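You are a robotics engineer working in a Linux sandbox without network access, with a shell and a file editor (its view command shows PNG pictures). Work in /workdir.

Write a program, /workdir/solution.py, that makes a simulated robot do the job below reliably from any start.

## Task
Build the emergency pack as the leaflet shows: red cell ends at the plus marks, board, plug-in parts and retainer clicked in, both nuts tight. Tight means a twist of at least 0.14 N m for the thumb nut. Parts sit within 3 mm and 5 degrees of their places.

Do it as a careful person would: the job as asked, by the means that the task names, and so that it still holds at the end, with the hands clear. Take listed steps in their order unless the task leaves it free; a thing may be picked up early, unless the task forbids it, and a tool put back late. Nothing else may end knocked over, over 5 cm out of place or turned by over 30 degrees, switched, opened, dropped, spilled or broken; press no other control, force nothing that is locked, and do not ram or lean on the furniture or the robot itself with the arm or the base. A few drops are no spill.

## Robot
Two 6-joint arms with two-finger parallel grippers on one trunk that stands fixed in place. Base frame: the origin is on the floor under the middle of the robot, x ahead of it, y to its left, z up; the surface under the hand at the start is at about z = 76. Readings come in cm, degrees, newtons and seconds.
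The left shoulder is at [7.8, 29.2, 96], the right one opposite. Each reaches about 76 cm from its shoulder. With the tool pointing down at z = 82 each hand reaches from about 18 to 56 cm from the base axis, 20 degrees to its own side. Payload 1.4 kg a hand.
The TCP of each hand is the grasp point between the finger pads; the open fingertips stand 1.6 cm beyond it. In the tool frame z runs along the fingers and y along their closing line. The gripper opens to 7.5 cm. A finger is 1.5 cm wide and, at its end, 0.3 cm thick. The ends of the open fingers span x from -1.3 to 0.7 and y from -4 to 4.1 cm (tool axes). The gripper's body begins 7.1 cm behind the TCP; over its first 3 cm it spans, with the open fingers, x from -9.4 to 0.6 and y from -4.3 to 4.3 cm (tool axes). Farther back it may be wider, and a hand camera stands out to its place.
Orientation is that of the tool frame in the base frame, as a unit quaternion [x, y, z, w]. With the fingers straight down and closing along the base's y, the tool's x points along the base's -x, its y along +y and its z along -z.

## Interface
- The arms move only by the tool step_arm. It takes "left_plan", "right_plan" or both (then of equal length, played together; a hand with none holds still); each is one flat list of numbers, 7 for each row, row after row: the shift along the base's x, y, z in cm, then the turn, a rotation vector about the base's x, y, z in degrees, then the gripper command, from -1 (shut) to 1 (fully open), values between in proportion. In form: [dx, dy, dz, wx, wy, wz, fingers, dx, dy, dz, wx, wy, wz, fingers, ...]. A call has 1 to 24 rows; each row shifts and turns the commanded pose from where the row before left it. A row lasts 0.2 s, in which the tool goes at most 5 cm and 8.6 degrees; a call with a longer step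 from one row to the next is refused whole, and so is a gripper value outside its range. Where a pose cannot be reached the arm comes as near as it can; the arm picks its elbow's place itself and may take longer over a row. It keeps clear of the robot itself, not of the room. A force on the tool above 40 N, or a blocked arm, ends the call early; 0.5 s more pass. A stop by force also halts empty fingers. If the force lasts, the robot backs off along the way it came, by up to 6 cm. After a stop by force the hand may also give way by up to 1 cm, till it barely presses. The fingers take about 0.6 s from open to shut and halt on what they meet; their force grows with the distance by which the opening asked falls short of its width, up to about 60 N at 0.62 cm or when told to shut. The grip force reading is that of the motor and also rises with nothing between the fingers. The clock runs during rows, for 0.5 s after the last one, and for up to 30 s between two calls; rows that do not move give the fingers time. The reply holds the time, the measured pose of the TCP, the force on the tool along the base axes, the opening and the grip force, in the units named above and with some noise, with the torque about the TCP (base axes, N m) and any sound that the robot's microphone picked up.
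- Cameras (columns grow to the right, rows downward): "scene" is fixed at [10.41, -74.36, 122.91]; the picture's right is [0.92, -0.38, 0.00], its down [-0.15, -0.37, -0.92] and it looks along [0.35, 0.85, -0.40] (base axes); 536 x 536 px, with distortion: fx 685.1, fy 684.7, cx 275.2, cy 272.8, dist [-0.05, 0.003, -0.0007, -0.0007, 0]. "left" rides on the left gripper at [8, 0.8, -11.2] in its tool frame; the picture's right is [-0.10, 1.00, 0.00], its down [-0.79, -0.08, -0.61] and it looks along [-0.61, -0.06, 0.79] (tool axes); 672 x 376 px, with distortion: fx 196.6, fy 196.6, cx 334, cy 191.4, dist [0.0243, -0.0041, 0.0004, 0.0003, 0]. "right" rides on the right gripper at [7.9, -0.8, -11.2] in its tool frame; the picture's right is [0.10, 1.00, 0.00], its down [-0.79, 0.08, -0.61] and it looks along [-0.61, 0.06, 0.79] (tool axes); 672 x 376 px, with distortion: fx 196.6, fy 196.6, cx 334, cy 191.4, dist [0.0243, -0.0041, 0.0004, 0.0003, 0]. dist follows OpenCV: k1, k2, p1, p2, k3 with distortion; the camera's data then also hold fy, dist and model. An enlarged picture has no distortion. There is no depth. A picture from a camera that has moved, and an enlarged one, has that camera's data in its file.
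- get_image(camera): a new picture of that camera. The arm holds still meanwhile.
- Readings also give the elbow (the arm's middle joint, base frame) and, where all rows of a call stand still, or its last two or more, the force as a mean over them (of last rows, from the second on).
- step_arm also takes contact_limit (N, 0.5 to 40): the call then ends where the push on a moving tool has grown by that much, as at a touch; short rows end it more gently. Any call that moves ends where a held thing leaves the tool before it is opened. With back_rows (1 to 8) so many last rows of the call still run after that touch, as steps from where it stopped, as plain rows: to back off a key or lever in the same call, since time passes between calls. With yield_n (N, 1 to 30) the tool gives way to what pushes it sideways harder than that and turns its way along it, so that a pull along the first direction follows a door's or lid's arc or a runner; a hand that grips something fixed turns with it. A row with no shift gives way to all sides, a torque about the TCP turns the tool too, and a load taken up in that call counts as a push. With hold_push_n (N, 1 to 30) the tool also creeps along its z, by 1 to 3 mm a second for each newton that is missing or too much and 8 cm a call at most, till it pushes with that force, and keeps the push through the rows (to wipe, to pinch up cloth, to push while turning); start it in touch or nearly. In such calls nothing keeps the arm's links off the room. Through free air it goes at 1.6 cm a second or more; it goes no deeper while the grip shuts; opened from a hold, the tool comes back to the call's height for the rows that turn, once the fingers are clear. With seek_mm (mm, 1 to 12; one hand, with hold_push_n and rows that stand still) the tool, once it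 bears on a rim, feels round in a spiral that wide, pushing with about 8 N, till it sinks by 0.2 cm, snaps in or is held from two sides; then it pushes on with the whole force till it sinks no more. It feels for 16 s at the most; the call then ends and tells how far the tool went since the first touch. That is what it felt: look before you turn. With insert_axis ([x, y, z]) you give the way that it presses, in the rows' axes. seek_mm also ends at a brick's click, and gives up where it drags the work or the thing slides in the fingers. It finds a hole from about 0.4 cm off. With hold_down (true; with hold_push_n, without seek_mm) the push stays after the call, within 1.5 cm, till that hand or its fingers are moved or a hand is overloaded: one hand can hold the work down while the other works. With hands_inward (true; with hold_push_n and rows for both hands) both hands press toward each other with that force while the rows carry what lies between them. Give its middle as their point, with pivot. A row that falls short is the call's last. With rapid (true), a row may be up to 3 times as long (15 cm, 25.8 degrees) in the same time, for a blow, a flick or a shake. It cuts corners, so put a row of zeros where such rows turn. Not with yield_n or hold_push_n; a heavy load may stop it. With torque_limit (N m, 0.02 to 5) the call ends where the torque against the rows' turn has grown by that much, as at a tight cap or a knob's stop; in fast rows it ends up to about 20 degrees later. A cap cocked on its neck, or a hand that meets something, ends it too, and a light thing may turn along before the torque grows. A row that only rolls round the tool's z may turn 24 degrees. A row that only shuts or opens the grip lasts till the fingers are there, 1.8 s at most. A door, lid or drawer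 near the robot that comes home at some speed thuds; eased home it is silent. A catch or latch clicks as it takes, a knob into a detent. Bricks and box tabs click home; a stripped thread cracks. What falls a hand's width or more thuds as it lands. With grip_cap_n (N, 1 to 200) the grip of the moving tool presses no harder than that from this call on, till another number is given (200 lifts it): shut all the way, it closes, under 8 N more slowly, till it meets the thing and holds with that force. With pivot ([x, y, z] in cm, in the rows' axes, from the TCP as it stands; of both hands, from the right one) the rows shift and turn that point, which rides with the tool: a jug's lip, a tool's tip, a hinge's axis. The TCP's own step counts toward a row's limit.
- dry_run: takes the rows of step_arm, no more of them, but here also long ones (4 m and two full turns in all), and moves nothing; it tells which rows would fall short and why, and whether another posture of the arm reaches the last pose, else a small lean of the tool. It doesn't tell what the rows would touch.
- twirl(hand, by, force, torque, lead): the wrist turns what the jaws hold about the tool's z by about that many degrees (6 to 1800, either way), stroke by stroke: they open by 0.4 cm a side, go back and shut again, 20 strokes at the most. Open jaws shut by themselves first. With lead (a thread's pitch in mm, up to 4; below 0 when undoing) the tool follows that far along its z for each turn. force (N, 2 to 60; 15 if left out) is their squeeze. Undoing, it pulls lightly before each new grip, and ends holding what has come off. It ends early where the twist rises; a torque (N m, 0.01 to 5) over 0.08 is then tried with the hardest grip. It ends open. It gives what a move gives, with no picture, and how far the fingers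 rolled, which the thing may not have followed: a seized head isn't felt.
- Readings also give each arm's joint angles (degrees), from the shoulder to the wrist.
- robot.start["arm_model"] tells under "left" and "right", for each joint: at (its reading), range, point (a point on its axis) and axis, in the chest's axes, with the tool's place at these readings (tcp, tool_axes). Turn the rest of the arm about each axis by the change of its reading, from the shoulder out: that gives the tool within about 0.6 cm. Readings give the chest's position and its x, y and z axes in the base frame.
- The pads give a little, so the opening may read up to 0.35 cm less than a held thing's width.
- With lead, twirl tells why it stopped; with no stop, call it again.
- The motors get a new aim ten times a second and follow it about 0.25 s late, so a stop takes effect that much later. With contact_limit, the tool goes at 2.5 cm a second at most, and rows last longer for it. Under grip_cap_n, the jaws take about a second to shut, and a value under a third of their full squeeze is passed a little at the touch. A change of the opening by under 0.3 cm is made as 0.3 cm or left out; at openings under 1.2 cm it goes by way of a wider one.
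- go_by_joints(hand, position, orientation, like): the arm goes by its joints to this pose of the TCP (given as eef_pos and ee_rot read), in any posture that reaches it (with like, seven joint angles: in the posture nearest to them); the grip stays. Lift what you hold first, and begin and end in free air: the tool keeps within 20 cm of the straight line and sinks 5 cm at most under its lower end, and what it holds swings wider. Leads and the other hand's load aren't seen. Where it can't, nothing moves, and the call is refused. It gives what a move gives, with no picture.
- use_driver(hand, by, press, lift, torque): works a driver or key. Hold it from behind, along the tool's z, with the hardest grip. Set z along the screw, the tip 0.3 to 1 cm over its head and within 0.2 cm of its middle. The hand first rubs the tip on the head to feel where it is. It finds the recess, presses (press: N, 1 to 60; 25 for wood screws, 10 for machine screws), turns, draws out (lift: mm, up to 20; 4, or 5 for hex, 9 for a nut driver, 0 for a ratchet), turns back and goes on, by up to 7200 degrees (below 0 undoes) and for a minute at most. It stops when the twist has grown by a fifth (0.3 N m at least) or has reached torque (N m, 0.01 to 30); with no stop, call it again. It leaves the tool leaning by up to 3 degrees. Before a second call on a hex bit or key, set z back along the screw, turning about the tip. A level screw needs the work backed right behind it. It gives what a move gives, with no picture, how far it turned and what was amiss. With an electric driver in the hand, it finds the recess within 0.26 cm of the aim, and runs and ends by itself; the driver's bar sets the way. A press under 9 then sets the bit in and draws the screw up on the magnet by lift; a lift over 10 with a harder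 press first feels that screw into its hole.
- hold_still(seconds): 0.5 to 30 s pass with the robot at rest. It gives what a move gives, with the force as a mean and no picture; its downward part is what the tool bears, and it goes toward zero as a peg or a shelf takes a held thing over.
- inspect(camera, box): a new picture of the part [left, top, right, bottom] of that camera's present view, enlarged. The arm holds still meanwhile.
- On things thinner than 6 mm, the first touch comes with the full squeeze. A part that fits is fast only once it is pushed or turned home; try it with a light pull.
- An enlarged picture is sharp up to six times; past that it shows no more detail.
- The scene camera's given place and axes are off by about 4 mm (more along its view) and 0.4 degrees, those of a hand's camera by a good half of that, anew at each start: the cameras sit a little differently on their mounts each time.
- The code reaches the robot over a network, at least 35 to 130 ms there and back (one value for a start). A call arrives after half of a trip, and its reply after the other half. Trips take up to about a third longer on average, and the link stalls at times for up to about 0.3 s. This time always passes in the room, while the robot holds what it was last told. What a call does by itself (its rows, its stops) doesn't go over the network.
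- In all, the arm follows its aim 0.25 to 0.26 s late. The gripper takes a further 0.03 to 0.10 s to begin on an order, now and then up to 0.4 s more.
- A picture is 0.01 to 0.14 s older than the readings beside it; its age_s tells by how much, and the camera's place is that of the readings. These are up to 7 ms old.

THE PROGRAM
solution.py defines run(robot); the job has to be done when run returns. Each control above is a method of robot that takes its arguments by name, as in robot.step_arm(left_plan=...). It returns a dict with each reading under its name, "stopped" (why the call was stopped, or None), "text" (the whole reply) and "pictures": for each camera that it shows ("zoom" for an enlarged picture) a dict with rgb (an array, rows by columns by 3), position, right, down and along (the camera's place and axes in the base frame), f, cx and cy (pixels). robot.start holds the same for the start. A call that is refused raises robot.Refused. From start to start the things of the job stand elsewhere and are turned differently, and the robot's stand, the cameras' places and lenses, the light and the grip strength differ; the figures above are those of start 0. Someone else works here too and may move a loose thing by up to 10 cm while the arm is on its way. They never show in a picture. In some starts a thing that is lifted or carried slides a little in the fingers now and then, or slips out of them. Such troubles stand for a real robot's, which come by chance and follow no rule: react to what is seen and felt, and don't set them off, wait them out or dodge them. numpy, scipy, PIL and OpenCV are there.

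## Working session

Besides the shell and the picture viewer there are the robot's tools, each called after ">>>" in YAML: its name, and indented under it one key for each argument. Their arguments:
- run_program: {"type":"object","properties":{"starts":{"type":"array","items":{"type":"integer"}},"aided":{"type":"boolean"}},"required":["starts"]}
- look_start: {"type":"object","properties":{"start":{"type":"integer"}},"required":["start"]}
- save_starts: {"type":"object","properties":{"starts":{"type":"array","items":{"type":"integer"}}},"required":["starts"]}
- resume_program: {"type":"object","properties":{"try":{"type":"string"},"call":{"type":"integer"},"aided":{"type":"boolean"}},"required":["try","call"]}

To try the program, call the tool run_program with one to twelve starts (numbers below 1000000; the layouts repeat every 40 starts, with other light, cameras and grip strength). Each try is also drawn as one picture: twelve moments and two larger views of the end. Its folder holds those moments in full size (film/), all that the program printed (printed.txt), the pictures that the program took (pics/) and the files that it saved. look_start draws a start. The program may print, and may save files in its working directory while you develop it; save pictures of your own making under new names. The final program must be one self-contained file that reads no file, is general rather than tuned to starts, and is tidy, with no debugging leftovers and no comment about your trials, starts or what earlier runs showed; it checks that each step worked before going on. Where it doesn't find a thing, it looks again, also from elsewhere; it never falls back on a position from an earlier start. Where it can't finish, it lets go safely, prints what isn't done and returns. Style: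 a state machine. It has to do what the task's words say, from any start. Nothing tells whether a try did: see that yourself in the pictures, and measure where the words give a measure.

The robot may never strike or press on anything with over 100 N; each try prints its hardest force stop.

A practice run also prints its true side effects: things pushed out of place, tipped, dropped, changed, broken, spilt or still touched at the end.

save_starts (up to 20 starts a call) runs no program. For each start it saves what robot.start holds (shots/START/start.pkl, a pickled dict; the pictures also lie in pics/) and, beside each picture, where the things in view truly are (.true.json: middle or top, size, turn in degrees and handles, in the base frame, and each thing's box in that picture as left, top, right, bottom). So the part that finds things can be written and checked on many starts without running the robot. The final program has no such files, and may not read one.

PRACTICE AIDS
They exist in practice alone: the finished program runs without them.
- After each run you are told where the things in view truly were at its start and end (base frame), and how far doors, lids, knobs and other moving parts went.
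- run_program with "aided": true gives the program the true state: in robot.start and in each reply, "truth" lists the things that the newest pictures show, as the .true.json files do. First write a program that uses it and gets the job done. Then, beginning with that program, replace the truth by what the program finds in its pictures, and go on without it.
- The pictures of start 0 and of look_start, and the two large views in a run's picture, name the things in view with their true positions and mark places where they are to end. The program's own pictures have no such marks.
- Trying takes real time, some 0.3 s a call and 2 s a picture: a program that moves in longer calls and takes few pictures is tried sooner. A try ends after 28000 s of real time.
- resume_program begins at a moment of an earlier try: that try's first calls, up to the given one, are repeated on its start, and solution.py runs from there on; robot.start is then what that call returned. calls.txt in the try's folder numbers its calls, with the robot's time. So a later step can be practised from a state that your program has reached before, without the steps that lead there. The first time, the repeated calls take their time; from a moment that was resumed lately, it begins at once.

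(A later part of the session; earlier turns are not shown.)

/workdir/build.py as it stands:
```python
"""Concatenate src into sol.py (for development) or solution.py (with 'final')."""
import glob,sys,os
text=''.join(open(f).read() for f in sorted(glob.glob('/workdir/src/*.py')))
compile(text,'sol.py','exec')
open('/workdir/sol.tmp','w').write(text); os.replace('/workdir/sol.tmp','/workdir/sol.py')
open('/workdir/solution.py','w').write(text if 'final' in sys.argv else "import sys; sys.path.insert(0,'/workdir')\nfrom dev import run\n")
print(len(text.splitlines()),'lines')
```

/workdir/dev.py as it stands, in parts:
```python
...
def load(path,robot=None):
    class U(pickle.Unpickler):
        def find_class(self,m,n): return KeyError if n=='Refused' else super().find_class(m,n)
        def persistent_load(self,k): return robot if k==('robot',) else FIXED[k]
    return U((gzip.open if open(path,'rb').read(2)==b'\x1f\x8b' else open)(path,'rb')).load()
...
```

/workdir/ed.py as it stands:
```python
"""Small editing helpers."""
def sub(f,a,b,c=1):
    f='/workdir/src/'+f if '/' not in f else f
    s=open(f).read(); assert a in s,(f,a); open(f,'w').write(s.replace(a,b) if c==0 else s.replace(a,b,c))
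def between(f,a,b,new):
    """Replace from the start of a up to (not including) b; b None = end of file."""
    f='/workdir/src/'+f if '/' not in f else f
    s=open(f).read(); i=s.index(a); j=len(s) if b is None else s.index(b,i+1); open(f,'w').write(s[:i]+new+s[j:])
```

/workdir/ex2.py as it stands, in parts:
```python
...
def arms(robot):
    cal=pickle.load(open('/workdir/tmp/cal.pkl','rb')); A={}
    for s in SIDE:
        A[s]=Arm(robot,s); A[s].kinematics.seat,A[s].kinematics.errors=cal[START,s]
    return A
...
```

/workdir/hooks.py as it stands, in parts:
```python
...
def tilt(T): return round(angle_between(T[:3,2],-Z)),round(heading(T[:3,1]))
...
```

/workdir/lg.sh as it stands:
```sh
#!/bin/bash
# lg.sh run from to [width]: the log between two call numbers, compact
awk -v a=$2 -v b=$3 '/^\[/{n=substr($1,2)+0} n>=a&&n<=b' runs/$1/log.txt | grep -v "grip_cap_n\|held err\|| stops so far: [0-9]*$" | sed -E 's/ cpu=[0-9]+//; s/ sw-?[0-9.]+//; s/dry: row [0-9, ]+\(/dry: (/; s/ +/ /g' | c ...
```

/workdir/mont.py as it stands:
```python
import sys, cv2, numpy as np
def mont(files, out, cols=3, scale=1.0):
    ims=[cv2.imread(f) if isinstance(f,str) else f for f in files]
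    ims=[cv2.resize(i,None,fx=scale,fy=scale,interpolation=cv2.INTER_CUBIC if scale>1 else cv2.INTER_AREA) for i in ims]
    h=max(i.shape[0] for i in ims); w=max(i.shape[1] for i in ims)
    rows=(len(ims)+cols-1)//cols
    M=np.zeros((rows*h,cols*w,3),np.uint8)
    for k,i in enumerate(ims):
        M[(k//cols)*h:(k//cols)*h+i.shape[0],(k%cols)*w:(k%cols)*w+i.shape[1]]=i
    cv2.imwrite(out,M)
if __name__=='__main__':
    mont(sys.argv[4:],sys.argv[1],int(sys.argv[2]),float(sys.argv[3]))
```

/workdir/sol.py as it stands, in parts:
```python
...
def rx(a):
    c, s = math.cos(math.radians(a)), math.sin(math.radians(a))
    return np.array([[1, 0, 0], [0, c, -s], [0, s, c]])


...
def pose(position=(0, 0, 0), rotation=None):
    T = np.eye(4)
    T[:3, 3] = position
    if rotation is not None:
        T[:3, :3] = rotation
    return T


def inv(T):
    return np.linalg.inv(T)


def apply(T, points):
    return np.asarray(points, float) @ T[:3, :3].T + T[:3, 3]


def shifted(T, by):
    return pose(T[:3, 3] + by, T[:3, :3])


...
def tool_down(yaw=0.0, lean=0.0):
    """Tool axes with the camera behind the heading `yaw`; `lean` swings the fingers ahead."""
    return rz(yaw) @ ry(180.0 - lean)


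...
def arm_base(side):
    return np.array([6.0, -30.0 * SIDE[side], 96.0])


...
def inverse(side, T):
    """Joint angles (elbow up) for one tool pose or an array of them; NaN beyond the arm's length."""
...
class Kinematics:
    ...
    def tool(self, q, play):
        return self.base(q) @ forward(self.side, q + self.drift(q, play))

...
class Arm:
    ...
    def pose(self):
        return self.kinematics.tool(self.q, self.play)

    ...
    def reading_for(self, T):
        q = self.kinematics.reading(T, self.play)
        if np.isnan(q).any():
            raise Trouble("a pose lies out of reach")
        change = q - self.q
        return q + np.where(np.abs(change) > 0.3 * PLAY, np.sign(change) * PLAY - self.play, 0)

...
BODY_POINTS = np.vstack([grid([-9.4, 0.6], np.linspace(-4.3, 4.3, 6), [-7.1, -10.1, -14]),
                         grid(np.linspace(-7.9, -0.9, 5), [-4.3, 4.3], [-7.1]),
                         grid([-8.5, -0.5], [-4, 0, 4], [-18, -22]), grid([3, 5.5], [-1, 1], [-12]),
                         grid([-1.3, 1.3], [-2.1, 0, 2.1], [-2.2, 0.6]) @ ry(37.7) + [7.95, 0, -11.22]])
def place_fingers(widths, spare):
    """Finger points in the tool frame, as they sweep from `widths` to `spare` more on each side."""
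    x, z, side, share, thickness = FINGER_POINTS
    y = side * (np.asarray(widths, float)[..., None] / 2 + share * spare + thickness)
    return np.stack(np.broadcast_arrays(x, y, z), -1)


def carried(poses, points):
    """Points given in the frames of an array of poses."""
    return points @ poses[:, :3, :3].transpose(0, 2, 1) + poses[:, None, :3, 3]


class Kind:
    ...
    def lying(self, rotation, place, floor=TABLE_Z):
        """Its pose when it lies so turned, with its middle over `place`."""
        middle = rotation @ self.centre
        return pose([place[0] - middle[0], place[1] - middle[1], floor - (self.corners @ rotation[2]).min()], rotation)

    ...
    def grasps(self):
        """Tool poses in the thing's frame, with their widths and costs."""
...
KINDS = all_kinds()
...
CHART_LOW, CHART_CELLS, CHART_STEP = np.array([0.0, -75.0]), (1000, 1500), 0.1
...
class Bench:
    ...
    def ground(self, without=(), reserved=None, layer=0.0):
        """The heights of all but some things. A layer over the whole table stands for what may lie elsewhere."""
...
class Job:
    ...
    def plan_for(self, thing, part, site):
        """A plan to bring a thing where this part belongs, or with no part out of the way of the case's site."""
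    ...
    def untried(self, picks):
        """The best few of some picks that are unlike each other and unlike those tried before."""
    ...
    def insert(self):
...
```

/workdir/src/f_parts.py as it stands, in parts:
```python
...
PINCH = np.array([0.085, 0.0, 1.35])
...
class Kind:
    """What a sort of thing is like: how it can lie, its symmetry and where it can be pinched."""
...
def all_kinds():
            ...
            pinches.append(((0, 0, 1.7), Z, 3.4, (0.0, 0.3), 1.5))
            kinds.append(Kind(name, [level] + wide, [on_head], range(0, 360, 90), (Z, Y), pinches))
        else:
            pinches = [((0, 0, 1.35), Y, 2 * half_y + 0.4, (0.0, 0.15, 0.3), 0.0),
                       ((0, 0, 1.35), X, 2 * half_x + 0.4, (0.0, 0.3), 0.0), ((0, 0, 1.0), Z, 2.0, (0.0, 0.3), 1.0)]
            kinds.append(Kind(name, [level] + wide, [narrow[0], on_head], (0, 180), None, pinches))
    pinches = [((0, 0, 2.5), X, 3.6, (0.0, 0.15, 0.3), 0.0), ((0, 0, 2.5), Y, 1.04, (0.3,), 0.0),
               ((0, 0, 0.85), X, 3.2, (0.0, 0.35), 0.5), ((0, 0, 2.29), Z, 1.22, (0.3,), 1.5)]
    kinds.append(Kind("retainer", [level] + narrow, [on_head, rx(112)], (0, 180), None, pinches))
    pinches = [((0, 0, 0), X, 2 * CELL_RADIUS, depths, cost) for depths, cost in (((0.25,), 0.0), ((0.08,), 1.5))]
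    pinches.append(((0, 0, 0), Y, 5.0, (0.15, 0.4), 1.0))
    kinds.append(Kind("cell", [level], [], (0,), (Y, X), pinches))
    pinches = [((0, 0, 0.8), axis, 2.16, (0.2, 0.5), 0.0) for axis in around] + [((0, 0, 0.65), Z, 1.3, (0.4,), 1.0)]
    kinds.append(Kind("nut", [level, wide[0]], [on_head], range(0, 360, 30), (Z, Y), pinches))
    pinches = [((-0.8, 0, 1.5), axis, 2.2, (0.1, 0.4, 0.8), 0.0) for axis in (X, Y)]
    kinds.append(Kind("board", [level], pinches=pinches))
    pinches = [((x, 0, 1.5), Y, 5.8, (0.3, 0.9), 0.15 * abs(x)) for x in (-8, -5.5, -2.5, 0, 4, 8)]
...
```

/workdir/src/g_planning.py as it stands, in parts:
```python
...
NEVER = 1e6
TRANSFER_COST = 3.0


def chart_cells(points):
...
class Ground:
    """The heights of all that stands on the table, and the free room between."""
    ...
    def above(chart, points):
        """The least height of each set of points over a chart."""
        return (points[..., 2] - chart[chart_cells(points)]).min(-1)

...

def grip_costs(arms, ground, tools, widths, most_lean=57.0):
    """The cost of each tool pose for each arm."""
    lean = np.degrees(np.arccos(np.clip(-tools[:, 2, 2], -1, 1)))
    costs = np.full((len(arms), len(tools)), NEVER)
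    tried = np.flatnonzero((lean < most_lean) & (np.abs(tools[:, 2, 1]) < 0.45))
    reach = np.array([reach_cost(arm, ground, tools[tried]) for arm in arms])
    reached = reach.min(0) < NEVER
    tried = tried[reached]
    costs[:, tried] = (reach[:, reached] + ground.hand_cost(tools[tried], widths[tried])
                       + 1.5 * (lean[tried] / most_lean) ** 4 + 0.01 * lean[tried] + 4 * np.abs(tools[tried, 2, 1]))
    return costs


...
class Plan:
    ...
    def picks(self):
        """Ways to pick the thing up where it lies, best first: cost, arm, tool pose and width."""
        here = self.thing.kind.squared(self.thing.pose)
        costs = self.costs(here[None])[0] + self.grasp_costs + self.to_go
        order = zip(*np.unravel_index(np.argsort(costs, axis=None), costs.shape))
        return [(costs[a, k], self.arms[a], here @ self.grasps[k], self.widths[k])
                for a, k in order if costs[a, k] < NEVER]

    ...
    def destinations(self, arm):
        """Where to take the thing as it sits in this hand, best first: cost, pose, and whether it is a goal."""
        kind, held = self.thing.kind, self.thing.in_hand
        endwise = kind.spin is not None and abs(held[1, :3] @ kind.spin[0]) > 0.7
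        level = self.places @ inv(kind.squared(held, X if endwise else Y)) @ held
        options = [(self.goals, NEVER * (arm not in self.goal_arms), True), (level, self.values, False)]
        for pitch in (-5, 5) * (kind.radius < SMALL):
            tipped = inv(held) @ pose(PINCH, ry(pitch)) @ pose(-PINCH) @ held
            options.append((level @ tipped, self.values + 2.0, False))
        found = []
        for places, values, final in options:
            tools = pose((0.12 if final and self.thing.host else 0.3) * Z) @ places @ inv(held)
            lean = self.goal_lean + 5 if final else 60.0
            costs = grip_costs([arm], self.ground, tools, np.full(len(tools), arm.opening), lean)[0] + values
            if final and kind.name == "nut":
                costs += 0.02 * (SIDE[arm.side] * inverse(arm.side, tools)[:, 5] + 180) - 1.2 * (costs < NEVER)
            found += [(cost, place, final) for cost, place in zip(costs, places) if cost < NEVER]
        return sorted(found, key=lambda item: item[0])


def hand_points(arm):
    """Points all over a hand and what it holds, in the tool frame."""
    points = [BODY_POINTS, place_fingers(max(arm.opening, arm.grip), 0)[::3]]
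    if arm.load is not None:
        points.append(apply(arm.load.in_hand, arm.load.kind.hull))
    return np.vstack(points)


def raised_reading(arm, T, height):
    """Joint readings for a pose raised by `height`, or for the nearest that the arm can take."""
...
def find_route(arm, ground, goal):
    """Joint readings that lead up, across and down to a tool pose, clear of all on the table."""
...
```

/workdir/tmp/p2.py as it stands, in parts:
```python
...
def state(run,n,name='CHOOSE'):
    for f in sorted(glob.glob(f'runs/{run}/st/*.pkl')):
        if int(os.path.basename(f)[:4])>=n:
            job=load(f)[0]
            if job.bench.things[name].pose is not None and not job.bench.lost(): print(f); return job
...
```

View /workdir/tmp/m.jpg

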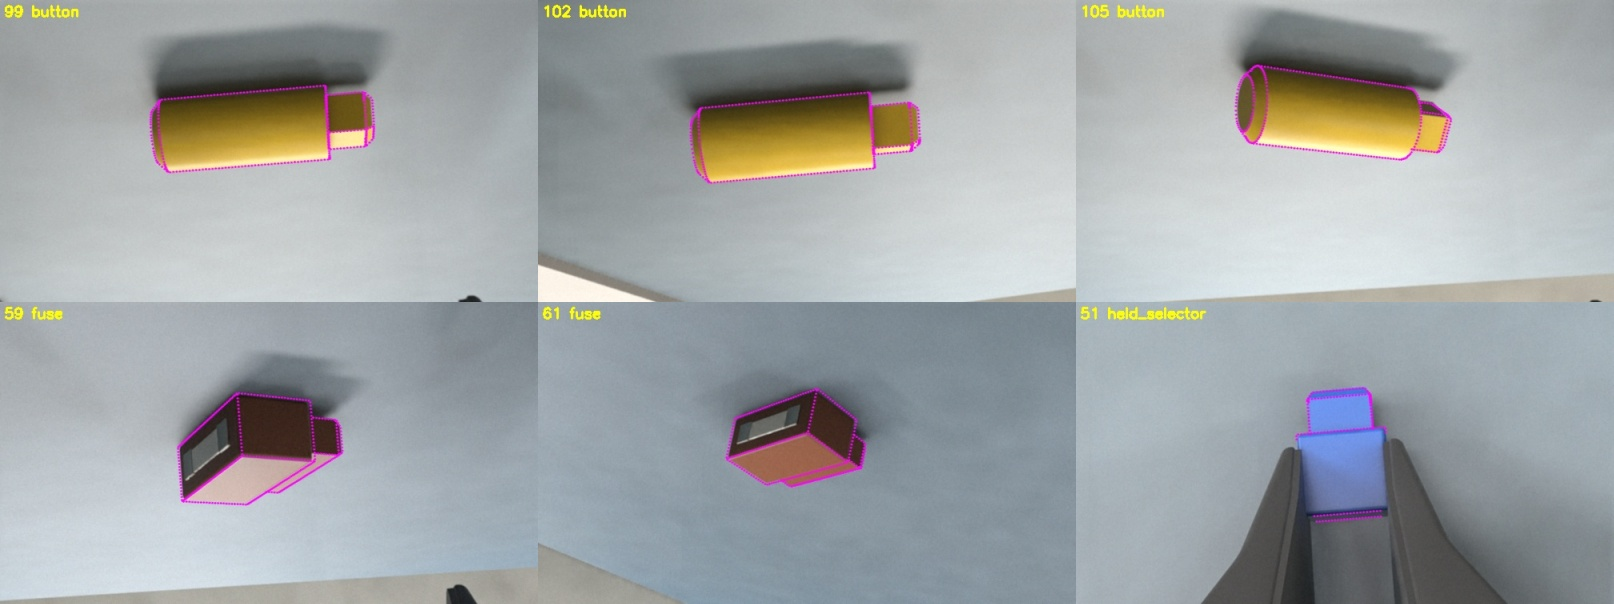

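```bash
cd /workdir && grep -n "JOINT_LOW\s*=\|JOINT_HIGH\s*=\|JOINT_LOW, JOINT_HIGH\|^FINGER =" -A1 src/*.py | head -12; sed -n '/^FINGER = /,/^$/p' src/c_models.py; cat tmp/p2.py; cat > tmp/r1.py <<'EOF'
import sys; sys.path.insert(0,'tmp')
from p2 import *
print(JOINT_LOW,JOINT_HIGH)
for roll in (0,90):
  for lean in (40,45,48,50,52,55,60):
    out=[]
    for up,room in ((2.5,2.5),(0,2.5),(0,0.5)):
        best=0
        for r in np.arange(60,80,0.1):
            T=pose(arm_base('left')*[1,1,0]+[r,0,76.5],tool_down(0,lean)@rz(roll))@pose(-PINCH)
            ok=all(np.nan_to_num(np.minimum(q-JOINT_LOW,JOINT_HIGH-q).min(),nan=-9)>room for q in (inverse('left',T),inverse('left',shifted(T,up*Z))))
            if ok: best=r; Q=inverse('left',T); B=apply(T,BODY_POINTS)[:,2].min()-76
        out.append(f'{best:.1f} {Q.round()}')
    print(roll,lean,f'body {B:.1f}',*out)
job=load('runs/034_start43/st/0441_CARRY.pkl')[0]; a=job.worker.arms[0]
print(job.bench.table_corners, a.pose[:3,3])
pl=job.plan.destinations(a)[0][1]; tool=pl@inv(a.load.in_hand); g=job.bench.ground(); h=max(2,0.6-g.above(g.wide,apply(tool,hand_points(a))))
goal=a.kinematics.tool(raised_reading(a,tool,h),a.play)
route=next(find_route(a,job.bench.ground(layer=4.2),goal))
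for k,T in enumerate(a.way(route+[a.reading_for(goal)],3,6)): print(k,apply(T,PINCH).round(1),tilt(T),end=' | ')
EOF
./py tmp/r1.py
```

```text
src/a_geometry.py:103:JOINT_LOW = np.array([-148.0, -88.0, 20.0, -88.0, 2.0, -118.0])
src/a_geometry.py:104:JOINT_HIGH = np.array([173.0, 118.0, 175.0, 88.0, 178.0, 118.0])
src/a_geometry.py-105-SHOULDER_OUT, UPPER_ARM, WRIST_LINK = 2.0, 26.4, 7.4
--
src/a_geometry.py:158:    return np.nan_to_num(np.minimum(q - JOINT_LOW, JOINT_HIGH - q).min(-1), nan=-99.0)
src/a_geometry.py-159-
--
src/c_models.py:116:FINGER = np.array([[1.6, -0.45, 0.62, 0.0, 0.28], [0.3, -1.62, 0.62, 0.0, 0.52],
src/c_models.py-117-                   [-1.16, -3.0, 0.63, 0.1, 0.76], [-4.5, -6.3, 0.63, 0.16, 2.16]])
--
src/g_planning.py:71:        room = np.minimum(room, np.nan_to_num(np.minimum(q - JOINT_LOW, JOINT_HIGH - q).min(-1), nan=-99.0))
src/g_planning.py-72-    azimuth, pitch = np.radians(np.nan_to_num([SIDE[arm.side] * q[:, 0], q[:, 1:4].sum(1)]))
FINGER = np.array([[1.6, -0.45, 0.62, 0.0, 0.28], [0.3, -1.62, 0.62, 0.0, 0.52],
                   [-1.16, -3.0, 0.63, 0.1, 0.76], [-4.5, -6.3, 0.63, 0.16, 2.16]])

from dev import *
def state(run,n,name='CHOOSE'):
    for f in sorted(glob.glob(f'runs/{run}/st/*.pkl')):
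        if int(os.path.basename(f)[:4])>=n:
            job=load(f)[0]
            if job.bench.things[name].pose is not None and not job.bench.lost(): print(f); return job
def explain(job,name):
    b=job.bench; part=b.things[name]; site=b.case.pose
    print(name,'at',part.middle,'up',part.pose[2,:3],'case',site[:3,3],round(heading(site[:,0])),'work',work_cost(site[None],0.5))
    plan=job.plan_for(part,part,site)
    print(' goal arms',[a.side for a in plan.goal_arms],'goal',plan.goals[0][:3,3],'goal cost',plan.costs(plan.goals,plan.goal_lean).min((0,2)),'places',len(plan.places),'best between',plan.between.min((0,2)))
    here=part.kind.squared(part.pose); print(' here',plan.costs(here[None])[0].min(1),'to_go',plan.to_go.min(1),'picks',len(plan.picks()))
    return plan
if __name__=='__main__':
  for run,n,name in (('033_start19',1507,'nut 2'),('033_start86',1546,'nut 2'),('033_start17',1620,'nut 2'),('033_start56',803,'mains'),('033_start13',1097,'mains'),('033_start18',1294,'mains'),('033_start14',467,'fuse'),('033_start15',1892,'cover')):
    job=state(run,n,name)
    try: plan=explain(job,name)
    except Exception as e: print(' err',repr(e))
[-148.  -88.   20.  -88.    2. -118.] [173. 118. 175.  88. 178. 118.]
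0 40 body 3.7 66.0 [-0. 80. 27. 32. 90. -0.] 66.2 [-0. 82. 23. 35. 90. -0.] 66.2 [-0. 82. 23. 35. 90. -0.]
0 45 body 2.5 68.0 [-0. 82. 26. 27. 90. -0.] 68.1 [-0. 83. 24. 28. 90. -0.] 68.2 [-0. 84. 21. 29. 90. -0.]
0 48 body 1.7 69.1 [-0. 83. 27. 23. 90. -0.] 69.2 [-0. 84. 24. 24. 90. -0.] 69.3 [-0. 85. 22. 25. 90. -0.]
0 50 body 1.2 69.9 [-0. 84. 25. 21. 90. -0.] 69.9 [-0. 84. 25. 21. 90. -0.] 70.0 [-0. 86. 22. 22. 90. -0.]
0 52 body 0.7 70.6 [-0. 85. 24. 19. 90. -0.] 70.6 [-0. 85. 24. 19. 90. -0.] 70.7 [-0. 87. 21. 20. 90. -0.]
0 55 body -0.1 71.6 [-0. 87. 23. 15. 90. -0.] 71.6 [-0. 87. 23. 15. 90. -0.] 71.6 [-0. 87. 23. 15. 90. -0.]
0 60 body -1.6 73.0 [-0. 88. 25.  7. 90. -0.] 73.0 [-0. 88. 25.  7. 90. -0.] 73.1 [-0. 89. 22.  9. 90. -0.]
90 40 body 4.2 69.5 [  4.  85.  25.  31.  93. -87.] 69.5 [  4.  85.  25.  31.  93. -87.] 69.6 [  4.  86.  22.  32.  93. -87.]
90 45 body 3.4 71.1 [  4.  86.  25.  24.  93. -87.] 71.1 [  4.  86.  25.  24.  93. -87.] 71.2 [  4.  88.  22.  25.  93. -87.]
90 48 body 3.0 72.0 [  4.  88.  24.  20.  93. -87.] 72.0 [  4.  88.  24.  20.  93. -87.] 72.1 [  4.  89.  22.  22.  93. -87.]
90 50 body 2.6 72.6 [  4.  89.  23.  18.  93. -87.] 72.6 [  4.  89.  23.  18.  93. -87.] 72.6 [  4.  89.  23.  18.  93. -87.]
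90 52 body 2.3 73.1 [  4.  90.  23.  15.  93. -87.] 73.1 [  4.  90.  23.  15.  93. -87.] 73.1 [  4.  90.  23.  15.  93. -87.]
90 55 body 1.8 73.8 [  4.  91.  23.  11.  94. -87.] 73.8 [  4.  91.  23.  11.  94. -87.] 73.8 [  4.  91.  23.  11.  94. -87.]
90 60 body 1.0 74.7 [  4.  92.  25.   3.  94. -88.] 74.7 [  4.  92.  25.   3.  94. -88.] 74.8 [  4.  93.  22.   4.  94. -88.]
[[ 17.51 -53.64   0.  ]
 [ 80.62  66.     0.  ]] [29.97 41.39 81.  ]
0 [30.5 41.3 80.2] (39, -178) | 1 [30.5 41.2 82.1] (39, -178) | 2 [30.5 41.2 84.1] (39, -178) | 3 [30.5 41.2 86. ] (40, -178) | 4 [30.5 41.2 87.9] (40, -178) | 5 [30.1 40.4 87.4] (36, 180) | 6 [29.6 39.7 86.9] (32, 178) | 7 [29.2 39.1 86.4] (29, 177) | 8 [28.8 38.7 85.9] (26, 176) | 9 [28.4 38.5 85.5] (23, 175) | 10 [28.1 38.3 85.2] (21, 175) | 11 [27.9 38.2 84.9] (20, 176) | 12 [27.7 38.3 84.7] (19, 177) | 13 [27.6 38.4 84.5] (20, 177) | 14 [27.6 38.5 84.5] (21, 179) | 15 [27.7 38.7 84.5] (24, 180) | 16 [27.9 39.  84.6] (27, -179) | 17 [28.1 39.2 84.9] (30, -178) | 18 [28.5 39.4 85.2] (33, -178) | 19 [28.9 39.6 85.6] (37, -178) | 20 [29.4 39.7 86.2] (41, -178) | 21 [29.9 39.7 86.8] (45, -178) | 22 [30.5 39.7 87.6] (49, -179) | 23 [30.5 39.7 85.5] (49, -179) | 24 [30.5 39.7 83.4] (49, -179) | 25 [30.5 39.7 81.3] (49, -179) | 26 [30.5 39.7 79.2] (49, -179) | 
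```

```bash
cd /workdir && ./lg.sh 034_start57 1030 1700 125 | grep -v "^\[.*CHOOSE\|RECOVER\|dry:" | head -120
```

```text
[1037] t=1196 CARRY cell 3
 hover left [39.81 16.07 78.76] lean/y (0, 88) q [20. 41. 94. 45. 90. 18.]
[1040] t=1202 INSERT cell 3
 128 held_cell 3 s0.85 moved [-0.02 -0. -0. ] [ 0. -0.6 -0.1]
 129 case s0.76 moved [ 0.02 0.01 -0.01] [-0. -0.2 0. ]
 130 held_cell 3 s0.81 moved [ 0.01 -0.01 0.03] [0. 0.5 0.2]
 131 case s0.75 moved [ 0.01 0.04 -0.01] [ 0. -0.2 -0. ]
 descend 0.81:-1 0.62:-0 0.48:0 0.29:0 0.18:0 0.06:0 0.04:1
 entered 0.04
[1062] t=1222 CHECK cell 3
 132 case s0.75 moved [-0.01 -0.08 0. ] [-0. -0.2 -0.1]
 133 seat_cell 3 s0.74 moved [ 0.02 0.01 -0.09] [ 0.8 -0.9 0.8]
 truth in case cell 3 [-4.7 0. 1.2] want [-4.7 0.01 1.11] yaw 0.0 tilt 11 case [39.9, 12.0, 78.5] -90.0
[1064] t=1223 PICK retainer
 pick left retainer [44.71 41.34 77.5 ] width 3.20 lean/y (25, 144) q [-12. 30. 113. 18. 106. 39.]
 134 retainer s0.41 moved [0.31 0.21 0.06] [-0.1 -0.1 1.2]
 TROUBLE the retainer is not where it was
[1071] t=1233 LOCATE retainer
 examine [44.71 41.34 77.5 ] ['retainer']
 view 135 reta 0.86 s0.82 a0.90 d0 | reta 0.85 s0.81 a0.90 d0 | reta 0.81 s0.78 a0.90 d0 | reta 0.72 s0.68 a0.91 d2
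 view 136 reta 0.83 s0.80 a0.41 d0 | reta 0.82 s0.80 a0.41 d0 | reta 0.80 s0.80 a0.40 d0 | reta 0.75 s0.80 a0.40 d0
 found retainer [45.07 41.59 77.63] up [-0. 0.96 -0.29] yaw x/y 146 56 err [ 0.47 -0.61 0.03] (true yaw 146.0 tilt 108)
[1079] t=1243 LOCATE retainer
[1079] t=1243 PICK retainer
 pick left retainer [45.07 41.59 77.63] width 3.20 lean/y (8, 146) q [-18. 40. 93. 40. 95. 38.]
 137 retainer s0.74 moved [ 0.01 0.04 -0.11] [ 1.5 -0.6 0.2]
 descend 0.89:1 0.44:0 0.00:-0
 138 held_retainer s0.68 moved [ 0.08 -0.02 0.02] [ 0. -1.6 -0.3]
 -> True opening 3.1
[1093] t=1257 CARRY retainer
 hover left [29.45 8.99 78.45] lean/y (24, 30) q [ 40. 17. 136. 5. 82. -18.]
[1096] t=1264 SET_DOWN retainer
 139 held_retainer s0.68 moved [-0.01 0. 0.02] [-0. -0.4 0.1]
 descend 1.03:-0 0.74:0 0.50:0 0.41:5 0.28:7 0.37:-4
[1107] t=1274 PICK retainer
 pick right retainer [30.14 7.93 76.9 ] width 3.60 lean/y (50, -150) q [ 42. 42. 102. 21. 42. -71.]
 140 retainer s0.42 moved [ 0.08 -0.13 -0.25] [ 0. -0. 0.]
 TROUBLE the retainer is not where it was
[1117] t=1289 LOCATE retainer
 examine [30.14 7.93 76.9 ] ['retainer']
 view 141 reta 0.77 s0.73 a0.93 d0 | reta 0.76 s0.72 a0.93 d0 | reta 0.46 s0.43 a0.89 d20 | reta 0.45 s0.42 a0.89 d20
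 view 142 reta 0.73 s0.66 a0.88 d0 | reta 0.73 s0.66 a0.89 d0
 found retainer [30.22 7.61 77.03] up [ 0. 0.96 -0.29] yaw x/y 30 -60 err [-0.28 -0.49 0.03] (true yaw 31.0 tilt 108)
[1128] t=1305 LOCATE retainer
[1128] t=1305 PICK retainer
 pick right retainer [30.22 7.61 77.03] width 3.20 lean/y (22, -150) q [ 55. 44. 88. 38. 70. -63.]
 143 retainer s0.68 moved [ 0.19 0.04 -0.07] [ 1.8 1.1 -0.4]
 descend 1.32:0 0.81:1 0.35:0 -0.05:0
 144 held_retainer s0.72 moved [-0.01 -0.01 0.02] [ 0.2 -2.2 0.2]
 -> True opening 3.13
[1148] t=1328 CARRY retainer
 hover right [ 36.27 -27.53 78.11] lean/y (3, 150) q [ 10. 27. 120. 31. 88. -50.]
[1151] t=1334 SET_DOWN retainer
 145 held_retainer s0.73 moved [-0. 0. 0.03] [0.3 0.7 0.2]
 descend 0.83:0 0.66:-0 0.47:5 0.38:9 0.47:3
[1162] t=1344 PICK retainer
 pick right retainer [ 36.02 -27.99 76.9 ] width 3.60 lean/y (50, 150) q [-19. 20. 143. 4. 41. -73.]
 146 retainer s0.48 moved [-0.16 -0.36 -0.2 ] [ 0. -0.4 0.1]
 TROUBLE the retainer is not where it was
[1169] t=1354 LOCATE retainer
 examine [ 36.02 -27.99 76.9 ] ['retainer']
 view 147 reta 0.89 s0.84 a0.93 d0 | reta 0.80 s0.76 a0.92 d2 | reta 0.74 s0.71 a0.89 d19 | reta 0.73 s0.71 a0.89 d19
 view 148 reta 0.80 s0.68 a0.77 d0 | reta 0.75 s0.68 a0.77 d1 | reta 0.69 s0.61 a0.79 d20 | reta 0.69 s0.61 a0.79 d20
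 found retainer [ 35.79 -28.35 77.04] up [ 0. 0.95 -0.3 ] yaw x/y -30 -120 err [-0.81 -0.55 0.04] (true yaw -29.0 tilt 108)
[1177] t=1364 LOCATE retainer
[1177] t=1364 PICK retainer
 pick right retainer [ 35.79 -28.35 77.04] width 3.20 lean/y (8, 150) q [ 7. 23. 124. 28. 84. -53.]
 149 retainer s0.75 moved [ 0.03 0.06 -0.08] [ 0.2 -0.3 -0. ]
 descend 1.11:0 0.61:2 0.04:2
 150 held_retainer s0.73 moved [-0.01 0. -0.01] [0.1 0.4 0.1]
 -> True opening 3.13
[1193] t=1379 CARRY retainer
 hover right [ 36.48 -28.84 78.15] lean/y (10, 30) q [ -8. 33. 113. 40. 82. 51.]
[1197] t=1386 SET_DOWN retainer
 151 held_retainer s0.80 moved [-0. -0. 0.] [0.2 0.2 0.1]
 descend 1.01:1 0.69:0 0.50:0 0.41:5 0.33:8 0.38:3 0.41:3 0.44:1
[1211] t=1398 PICK retainer
 pick right retainer [ 35.9 -27.79 76.9 ] width 3.60 lean/y (35, -150) q [ 35. 31. 134. 18. 125. -84.]
 152 retainer s0.48 moved [-0.13 0.32 0.15] [-0. -0. 0.1]
 TROUBLE the retainer is not where it was
[1219] t=1411 LOCATE retainer
 examine [ 35.9 -27.79 76.9 ] ['retainer']
 view 153 reta 0.91 s0.88 a0.84 d0 | reta 0.91 s0.88 a0.84 d0 | reta 0.68 s0.68 a0.60 d21 | reta 0.68 s0.68 a0.60 d21
 view 154 reta 0.87 s0.79 a0.89 d0 | reta 0.87 s0.79 a0.89 d0
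 found retainer [ 35.76 -27.47 77.03] up [-0.01 0.95 -0.3 ] yaw x/y -150 121 err [-0.84 -0.47 0.03] (true yaw -149.0 tilt 108
[1227] t=1420 LOCATE retainer
[1227] t=1420 PICK retainer
 pick right retainer [ 35.76 -27.47 77.03] width 3.20 lean/y (8, 30) q [ 0. 23. 125. 28. 96. 60.]
 155 retainer s0.74 moved [-0.02 -0.02 -0.05] [-0.4 0.7 -0.1]
 descend 1.14:1 0.68:0 0.16:0 -0.04:-0
 156 held_retainer s0.71 moved [-0.08 -0. -0. ] [-0. -0.1 0.1]
 -> True opening 3.13
[1244] t=1438 CARRY retainer
 hover right [ 36.44 -28.75 78.08] lean/y (10, 30) q [ -8. 34. 112. 40. 82. 51.]
[1247] t=1442 SET_DOWN retainer
 157 held_retainer s0.79 moved [-0.01 0.01 0.01] [-0.1 -0. -0. ]
 descend 0.89:1 0.62:1 0.51:4 0.41:6 0.44:5 0.46:1
[1259] t=1452 PICK retainer
 pick right retainer [ 35.82 -27.96 76.9 ] width 3.60 lean/y (50, 30) q [ 27. 23. 137. 17. 140. 86.]
 158 retainer s0.48 moved [ 0.05 0.14 -0.3 ] [ 0. -0.2 -0.6]
 TROUBLE the retainer is not where it was
[1266] t=1462 LOCATE retainer
 examine [ 35.82 -27.96 76.9 ] ['retainer']
 view 159 reta 0.91 s0.89 a0.70 d0 | reta 0.81 s0.79 a0.69 d5 | reta 0.66 s0.67 a0.36 d22 | reta 0.55 s0.56 a0.46 d159
 view 160 reta 0.85 s0.76 a0.71 d0 | reta 0.75 s0.68 a0.71 d3
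 found retainer [ 35.65 -27.62 77.1 ] up [-0. 0.95 -0.31] yaw x/y -150 121 err [-0.85 -0.52 0.1 ] (true yaw -149.0 tilt 108)
[1274] t=1472 LOCATE retainer
[1274] t=1472 PICK retainer
 pick right retainer [ 35.65 -27.62 77.1 ] width 3.20 lean/y (18, 30) q [ 6. 19. 130. 23. 106. 64.]
 161 retainer s0.75 moved [ 0.06 -0.06 -0.11] [-0.2 -0. -0. ]
 descend 1.21:-0 0.80:1 0.31:2 0.01:2
 162 held_retainer s0.72 moved [-0.04 -0.01 0. ] [ 0. -0. 0.1]
 -> True opening 3.13
[1288] t=1485 CARRY retainer
 hover right [ 36.31 -28.52 78.13] lean/y (0, 30) q [ -4. 28. 119. 33. 90. 56.]
[1291] t=1489 SET_DOWN retainer
 163 held_retainer s0.77 moved [-0. 0. 0.01] [ 0.2 -0.2 0.2]
 descend 1.02:-0 0.78:-1 0.51:0 0.46:7 0.29:10 0.34:6 0.37:2
[1303] t=1499 PICK retainer
 pick right retainer [ 36.04 -27.97 76.9 ] width 3.20 lean/y (0, 30) q [ -4. 28. 119. 33. 90. 56.]
```

```bash
cd /workdir && sed -n 70,80p src/c_models.py; cat runs/03[0-4]_*/log.txt | grep "found retainer" | sed -E 's/.*tilt ([0-9]+).*/\1/' | sort -n | uniq -c | tr '\n' ' '; echo; for d in runs/03[2-4]_*; do awk -v d=$d '/SET_DOWN retainer/{s=1} s&&/ retainer s0/&&!/held/{print d, $2,$3; s=0}' $d/log.txt; done | tr '\n' ';' | sed 's/runs\///g; s/retainer//g'; echo; ./lg.sh 034_start52 1050 1150 125 | grep -v "^\[.*CHOOSE\|RECOVER\|dry:" | head -50
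```

```text
def retainer_shape():
    shape = Shape().block(0, 0, 3.6, 0.9, 1.68, 1.95).block(0, 0, 1.8, 0.52, 1.95, 2.9)
    for k in (-1, 1):
        add_plug(shape, k * CELL_PITCH / 2, 0.2, 0.6, 1.68)
    return shape


def cover_shape():
    shape = Shape().block(0, 0, 14, 2.9, 0, 2.6)
      3 88      37 90      21 108       3 180 
033_start12  s0.64;033_start12  s0.71;033_start13  s0.68;033_start13  s0.72;033_start15  s0.70;033_start15  s0.87;033_start17  s0.66;033_start17  s0.75;033_start19  s0.82;033_start19  s0.86;033_start56  s0.61;033_start86  s0.71;033_start91  s0.71;034_start46  s0.87;034_start52  s0.62;034_start52  s0.45;034_start52  s0.70;034_start52  s0.68;034_start53  s0.68;034_start53  s0.76;034_start55  s0.49;034_start55  s0.47;034_start55  s0.54;034_start55  s0.73;034_start57  s0.42;034_start57  s0.48;034_start57  s0.48;034_start57  s0.48;034_start57  s0.36;034_start57  s0.51;034_start57  s0.78;034_start57  s0.35;034_start57  s0.38;034_start57  s0.43;034_start57  s0.63;034_start57  s0.49;034_start57  s0.13;034_start57  s0.70;034_start57  s0.65;034_start58  s0.70;034_start59  s0.67;034_start59  s0.70;034_start91  s0.64;034_start96  s0.74;
[1065] t=1269 CARRY retainer
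 hover left [34. 24.81 78.42] lean/y (25, -180) q [ 16. 23. 126. 39. 114. 108.]
[1068] t=1275 SET_DOWN retainer
 140 held_retainer s0.73 moved [-0.42 -0. -0.11] [-0.5 17.9 -0.1]
 wide [0.47 0.66 0.48 0.73 0.24 0.72]
 TROUBLE the retainer has slid in the hand
[1073] t=1281 CARRY retainer
 hover left [31.98 38.15 77.74] lean/y (43, 180) q [ -0. 20. 138. 21. 133. 89.]
[1076] t=1286 SET_DOWN retainer
 141 held_retainer s0.68 moved [-0.01 -0. 0.01] [-0. -0. -0.]
 descend 0.95:0 0.68:-1 0.43:-1 0.36:4 0.28:6 0.33:1
[1087] t=1296 PICK retainer
 pick left retainer [32.01 40.37 76.9 ] width 3.60 lean/y (40, 179) q [-45. 53. 95. 63. 63. 36.]
 142 retainer s0.62 moved [-0.05 0.22 0.02] [-0.3 0.1 -0.6]
 descend 0.72:1 0.38:2 0.37:5 0.50:-0
 TROUBLE the fingers meet something beside the retainer
[1100] t=1312 LOCATE retainer
 examine [31.97 40.59 76.92] ['retainer']
 view 143 reta 0.87 s0.84 a0.81 d0 | reta 0.87 s0.84 a0.81 d0 | reta 0.70 s0.69 a0.58 d19 | reta 0.67 s0.67 a0.60 d19
 view 144 reta 0.81 s0.71 a0.92 d0 | reta 0.81 s0.71 a0.92 d0 | reta 0.56 s0.40 a0.72 d19
 found retainer [32. 40.65 77.03] up [ 0.01 0.95 -0.31] yaw x/y 179 88 err [-0.4 0.05 0.03] (true yaw 179.0 tilt 108)
[1108] t=1321 LOCATE retainer
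[1108] t=1321 PICK retainer
 pick left retainer [32. 40.65 77.03] width 3.20 lean/y (2, -1) q [ -11. 17. 135. 28. 92. -102.]
 145 retainer s0.76 moved [ 0.03 0.04 -0.21] [ 1.2 0.1 -0.2]
 descend 1.03:-1 0.52:-2 -0.08:0
 146 held_retainer s0.76 moved [-0.05 -0.01 0.01] [-0.1 0.2 -0.4]
 -> True opening 3.1
[1120] t=1338 CARRY retainer
 hover left [31.99 41.04 78.03] lean/y (20, 180) q [-39. 36. 114. 43. 75. 49.]
[1124] t=1348 SET_DOWN retainer
 147 held_retainer s0.75 moved [-0. 0. 0.] [ 0. -0.4 0.1]
 descend 1.02:-1 0.76:0 0.54:-0 0.33:2 0.26:3 0.20:6 0.30:-0
[1136] t=1358 PICK retainer
 pick left retainer [31.92 39.63 76.9 ] width 3.60 lean/y (50, -180) q [ 5. 24. 136. 27. 140. 98.]
 148 retainer s0.45 moved [ 0.01 -0.25 -0.22] [0.1 0.2 0.2]
 TROUBLE the retainer is not where it was
[1143] t=1369 LOCATE retainer
 examine [31.92 39.63 76.9 ] ['retainer']
 view 149 reta 0.89 s0.85 a0.87 d0 | reta 0.75 s0.72 a0.80 d3 | reta 0.69 s0.67 a0.70 d17 | reta 0.68 s0.66 a0.71 d17
 view 150 reta 0.80 s0.68 a0.82 d0 | reta 0.73 s0.68 a0.83 d2 | reta 0.64 s0.55 a0.83 d17
 found retainer [32. 39.35 77.03] up [-0. 0.96 -0.28] yaw x/y 0 -89 err [-0.4 0.05 0.03] (true yaw 1.0 tilt 108)
```

```bash
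cd /workdir && grep -n "^SMALL\|SMALL =" src/*.py; grep -n "57\.0\|60\.0" src/*.py | cut -c1-170; cat > tmp/e.py <<'EOF'
from ed import *
sub('f_parts.py','''    kinds.append(Kind("retainer", [level] + narrow, [on_head, rx(112)], (0, 180), None, pinches))''',
'''    kinds.append(Kind("retainer", [level, rx(108), rx(-108)], [on_head, narrow[0]], (0, 180), None, pinches))''')
sub('g_planning.py','most_lean=57.0','most_lean=MOST_LEAN',0)
sub('g_planning.py','if final else 60.0','if final else MOST_LEAN + 3')
sub('g_planning.py','TRANSFER_COST = 3.0\n','TRANSFER_COST = 3.0\nMOST_LEAN = 61.0\n')
EOF
PYTHONPATH=. python3 tmp/e.py && python3 build.py && cat > tmp/r2.py <<'EOF'
import sys; sys.path.insert(0,'tmp')
from p2 import *
for run,n in (('034_start57',1079),('034_start57',1128),('034_start57',1177),('034_start52',1108),('034_start52',1143),('034_start52',1040)):
    job=state(run,n,'retainer'); job.tried_grips=[]; th=job.bench.things['retainer']; plan=job.plan_for(th,th,job.bench.case.pose)
    for c,a,T,w in job.untried(plan.picks())[:2]:
        th2=copy.copy(th); th2.in_hand=inv(T)@th.pose; p2=copy.copy(plan); p2.thing=th2; a.opening=w
        D=p2.destinations(a); cc,pl,fin=D[0]
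        print('  up',th.pose[2,:3],round(c,1),a.side,tilt(T),w,'pinch',apply(inv(th.pose)@T,PINCH),'->',round(cc,1),pl[:3,3],'up',pl[2,:3],tilt(pl@inv(th2.in_hand)),inverse(a.side,pl@inv(th2.in_hand)).round(),len(D))
EOF
./py tmp/r2.py
```

```text
src/f_parts.py:142:SMALL = 6.0                  # all but the case, the cover, the board and the fixtures have a radius below this
src/a_geometry.py:84:    return (angle + 180.0) % 360.0 - 180.0
src/d_vision.py:205:                weight = weight * min(0.5, 60.0 / len(points))
src/g_planning.py:80:def grip_costs(arms, ground, tools, widths, most_lean=57.0):
src/g_planning.py:181:    def costs(self, places, most_lean=57.0):
src/g_planning.py:233:            lean = self.goal_lean + 5 if final else 60.0
src/i_colours.py:7:    points = grid(np.arange(34, 60.0), np.arange(-36, 36.0), [TABLE_Z])
3050 lines
runs/034_start57/st/1079_CHOOSE.pkl
runs/034_start57/st/1128_CHOOSE.pkl
runs/034_start57/st/1177_CHOOSE.pkl
runs/034_start52/st/1108_CHOOSE.pkl
runs/034_start52/st/1151_CHOOSE.pkl
runs/034_start52/st/1047_CHECK.pkl
```

```bash
cd /workdir && cat > tmp/r3.py <<'EOF'
from dev import *
K=KINDS['retainer']; G,W,C=K.grasps(); g=Ground([],np.ones(CHART_CELLS,bool))
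def ok(R):
    T=K.lying(R,[45,20]); tools=T@G; lean=np.degrees(np.arccos(-tools[:,2,2]))
    f=carried(tools,place_fingers(W,0.27))[...,2].min(1)-76; b=carried(tools,BODY_POINTS)[...,2].min(1)-76
    return lean,f,b
A=ok(rx(108)); B=ok(np.eye(3)); D=ok(rx(90))
for k in range(len(G)):
    if abs(G[k][0,1])>0.9 and A[0][k]<62 and B[0][k]<70 and G[k][1,2]<0:
        print(W[k],apply(G[k],PINCH),'camy %.1f'%G[k][1,0],'108: lean %.0f fing %.2f body %.1f'%tuple(x[k] for x in A),'| level: lean %.0f fing %.2f body %.1f'%tuple(x[k] for x in B),'| 90: lean %.0f fing %.2f body %.1f'%tuple(x[k] for x in D))
EOF
./py tmp/r3.py; python3 mont.py tmp/m.jpg 2 1 runs/034_start57/dbg/{147,153,154,160}_*.jpg
```

```text
3.6 [0.   0.22 2.62] camy 0.5 108: lean 48 fing -1.49 body -0.5 | level: lean 60 fing 2.04 body 0.5 | 90: lean 30 fing 0.63 body 3.7
3.6 [0.   0.2  2.64] camy 0.6 108: lean 53 fing -2.52 body -1.7 | level: lean 55 fing 2.06 body 2.0 | 90: lean 35 fing 0.59 body 2.6
3.6 [0.   0.19 2.66] camy -0.6 108: lean 58 fing 0.23 body -0.7 | level: lean 50 fing -0.09 body 0.8 | 90: lean 40 fing 0.56 body 4.3
3.6 [0.   0.19 2.66] camy 0.6 108: lean 58 fing -3.52 body -2.7 | level: lean 50 fing 2.09 body 3.4 | 90: lean 40 fing 0.41 body 1.5
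```

View /workdir/tmp/m.jpg

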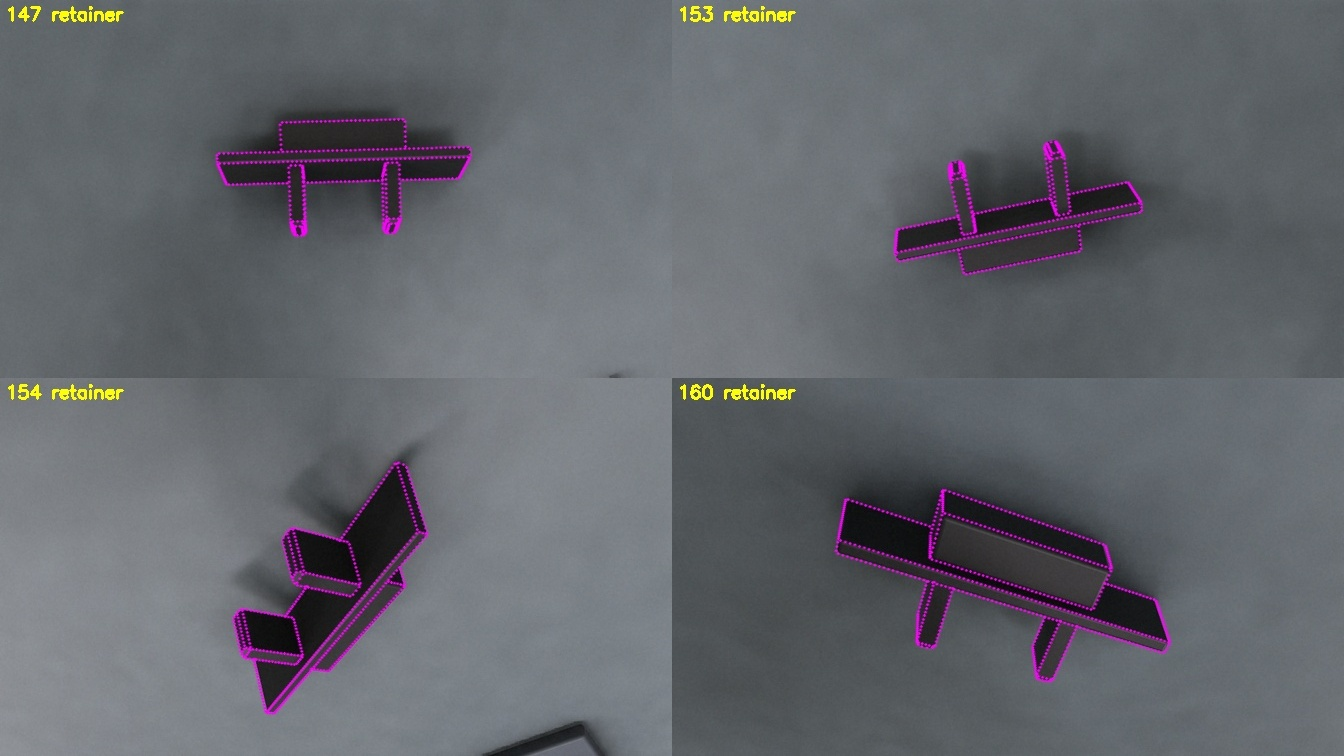

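```bash
cd /workdir && sed -n 1,94p src/d_vision.py | grep -n "def \|class " ; sed -n 143,214p src/f_parts.py; grep -n "def tool_down" -A5 src/a_geometry.py; sed -n 70,100p hooks.py
```

```text
5:def fill(image, pixels, value):
11:class View:
14:    def __init__(self, picture, camera):
25:    def pixels(self, points):
29:    def project(self, points):
32:    def ray(self, pixels):
36:    def on_plane(self, pixels, z):
40:    def within(self, pixels, border=3):
43:    def screened(self, points):
51:    def clear(self):
59:    def scale(self, point):
64:    def tints(self):
69:    def colours(self, pixels):
76:    def slopes(self, slack):


class Thing:
    """A thing on the bench. A part has a seat: its pose, when fitted, in the frame of its host."""

    def __init__(self, name, kind, host=None, seat=None):
        self.name, self.kind = name, KINDS[kind]
        self.host, self.seat = host, seat
        self.seen = None         # its pose when last seen loose; None while it is lost
        self.last = None         # where it was when it got lost
        self.missing = False     # whether the search for it was given up
        self.fitted = False
        self.fast = False        # whether it has clicked in or is tight
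        self.in_hand = None      # its pose in the tool frame while it is held
        self.gripped = None      # and that pose as it followed from the grip
        self.level = None        # the height of its foot, once it is on a stud

    @property
    def pose(self):
        return self.seen if not self.fitted else None if self.host.pose is None else self.home

    @property
    def held(self):
        return self.host.held if self.fitted else self.in_hand is not None

    @property
    def done(self):
        return self.fitted and (self.fast or self.kind.name != "nut")

    def lose(self, place=None):
        """Note that it is not where it was thought to be; a fitted part is lost with its host."""
        if self.fitted:
            return self.host.lose()
        self.last = self.middle if place is None else np.append(place[:2], TABLE_Z + 1)
        self.seen = self.in_hand = None

    def unfit(self):
        """Note that it is not in its seat after all."""
        self.seen, self.fitted = self.home, False
        self.lose()

    def swap(self, twin):
        """Trade places with a loose thing of the same kind."""
        self.seen, twin.seen = twin.seen, self.seen
        self.missing, twin.missing = twin.missing, self.missing

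    def move(self, T):
        """Note a new pose; a fitted part takes its host along."""
        if self.fitted:
            self.host.move(T @ inv(self.seat))
        else:
            self.seen = T

    @property
    def middle(self):
        return apply(self.pose, self.kind.centre)

    @property
    def home(self):
        return self.host.pose @ self.seat


def all_things():
    """The case, its parts in the leaflet's order, and the fixtures."""
    case = Thing("case", "case")
    board = Thing("board", "board", case, pose([BOARD_X, 0, BOARD_Z]))
    things = [case, board] + [Thing(name, name, board, pose([x, 0, 0.3])) for name, (x, _, _) in PLUGS.items()]
    things += [Thing(f"cell {k + 1}", "cell", case, pose([x, 0, 0.4 + CELL_RADIUS])) for k, x in enumerate(CELL_XS)]
    things += [Thing("retainer", "retainer", case, pose([CELL_BAY_X, 0, 0.2])),
               Thing("cover", "cover", case, pose([0, 0, 1.3]))]
    things += [Thing(f"nut {k + 1}", "nut", case, pose([x, 0, COVER_TOP])) for k, x in enumerate((POST_X, -POST_X))]
    return {thing.name: thing for thing in things + [Thing("rest", "rest"), Thing("block", "block")]}
95:def tool_down(yaw=0.0, lean=0.0):
96-    """Tool axes with the camera behind the heading `yaw`; `lean` swings the fingers ahead."""
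97-    return rz(yaw) @ ry(180.0 - lean)
98-
99-
100-# -------------------------------------------------------------- kinematics
    TRACE[0]=[]; f0=arm.force[2]
    try: out=f(*a,**k); return out
    finally: log('   '+tag,' '.join(f'{z-z0:.2f}:{F-f0:.0f}'+'*'*c for z,F,c in TRACE[0])); TRACE[0]=None
@wrap_method(Arm,'push')
def _(f,self,z,*a): return traced('push',z,f,self,self,z,*a)
@wrap_method(Arm,'descend')
def _(f,self,T,*a,**k): return traced('descend',T[2,3],f,self,self,T,*a,**k)
@wrap_method(Fitter,'enter')
def _(f,self,arm,aim):
    out=f(self,arm,aim); log(f'   entered {out:.2f}'); return out
@wrap_method(Job,'step')
def _(f,self):
    n=len(self.troubles); f(self)
    for t in self.troubles[n:]: log('  TROUBLE',t)
    if self.worker.calibrated: self.worker.calibration.sightings={}
_fe=sol.fit_edges
def _fit(shape,T,views,*a,**k):
    fit=_fe(shape,T,views,*a,**k)
    if shape is STUD: n=draw(views[0],[(STUD,fit.pose)],'stud'); log(f'    {n} stud s{fit.support:.2f}',(inv(T)@fit.pose)[:3,3])
    return fit
sol.fit_edges=_fit
@wrap_method(Fitter,'find_stud')
def _(f,self,arm):
    f(self,arm); nut=arm.load; log('   stud at',nut.home[:3,3])
_sp=sol.find_spin
def _spin(shape,T,view):
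    U=_sp(shape,T,view); log('      spin',round(rotvec(inv(T)@U)[2],1),'up %.2f'%U[2,2],'yaw',round(heading(U[:,0]),1)); return U
sol.find_spin=_spin
@wrap_method(Fitter,'stroke')
def _(f,self,arm,nut,twists):
    n=len(twists); out=f(self,arm,nut,twists); r=ROBOT[0]; s=''
```

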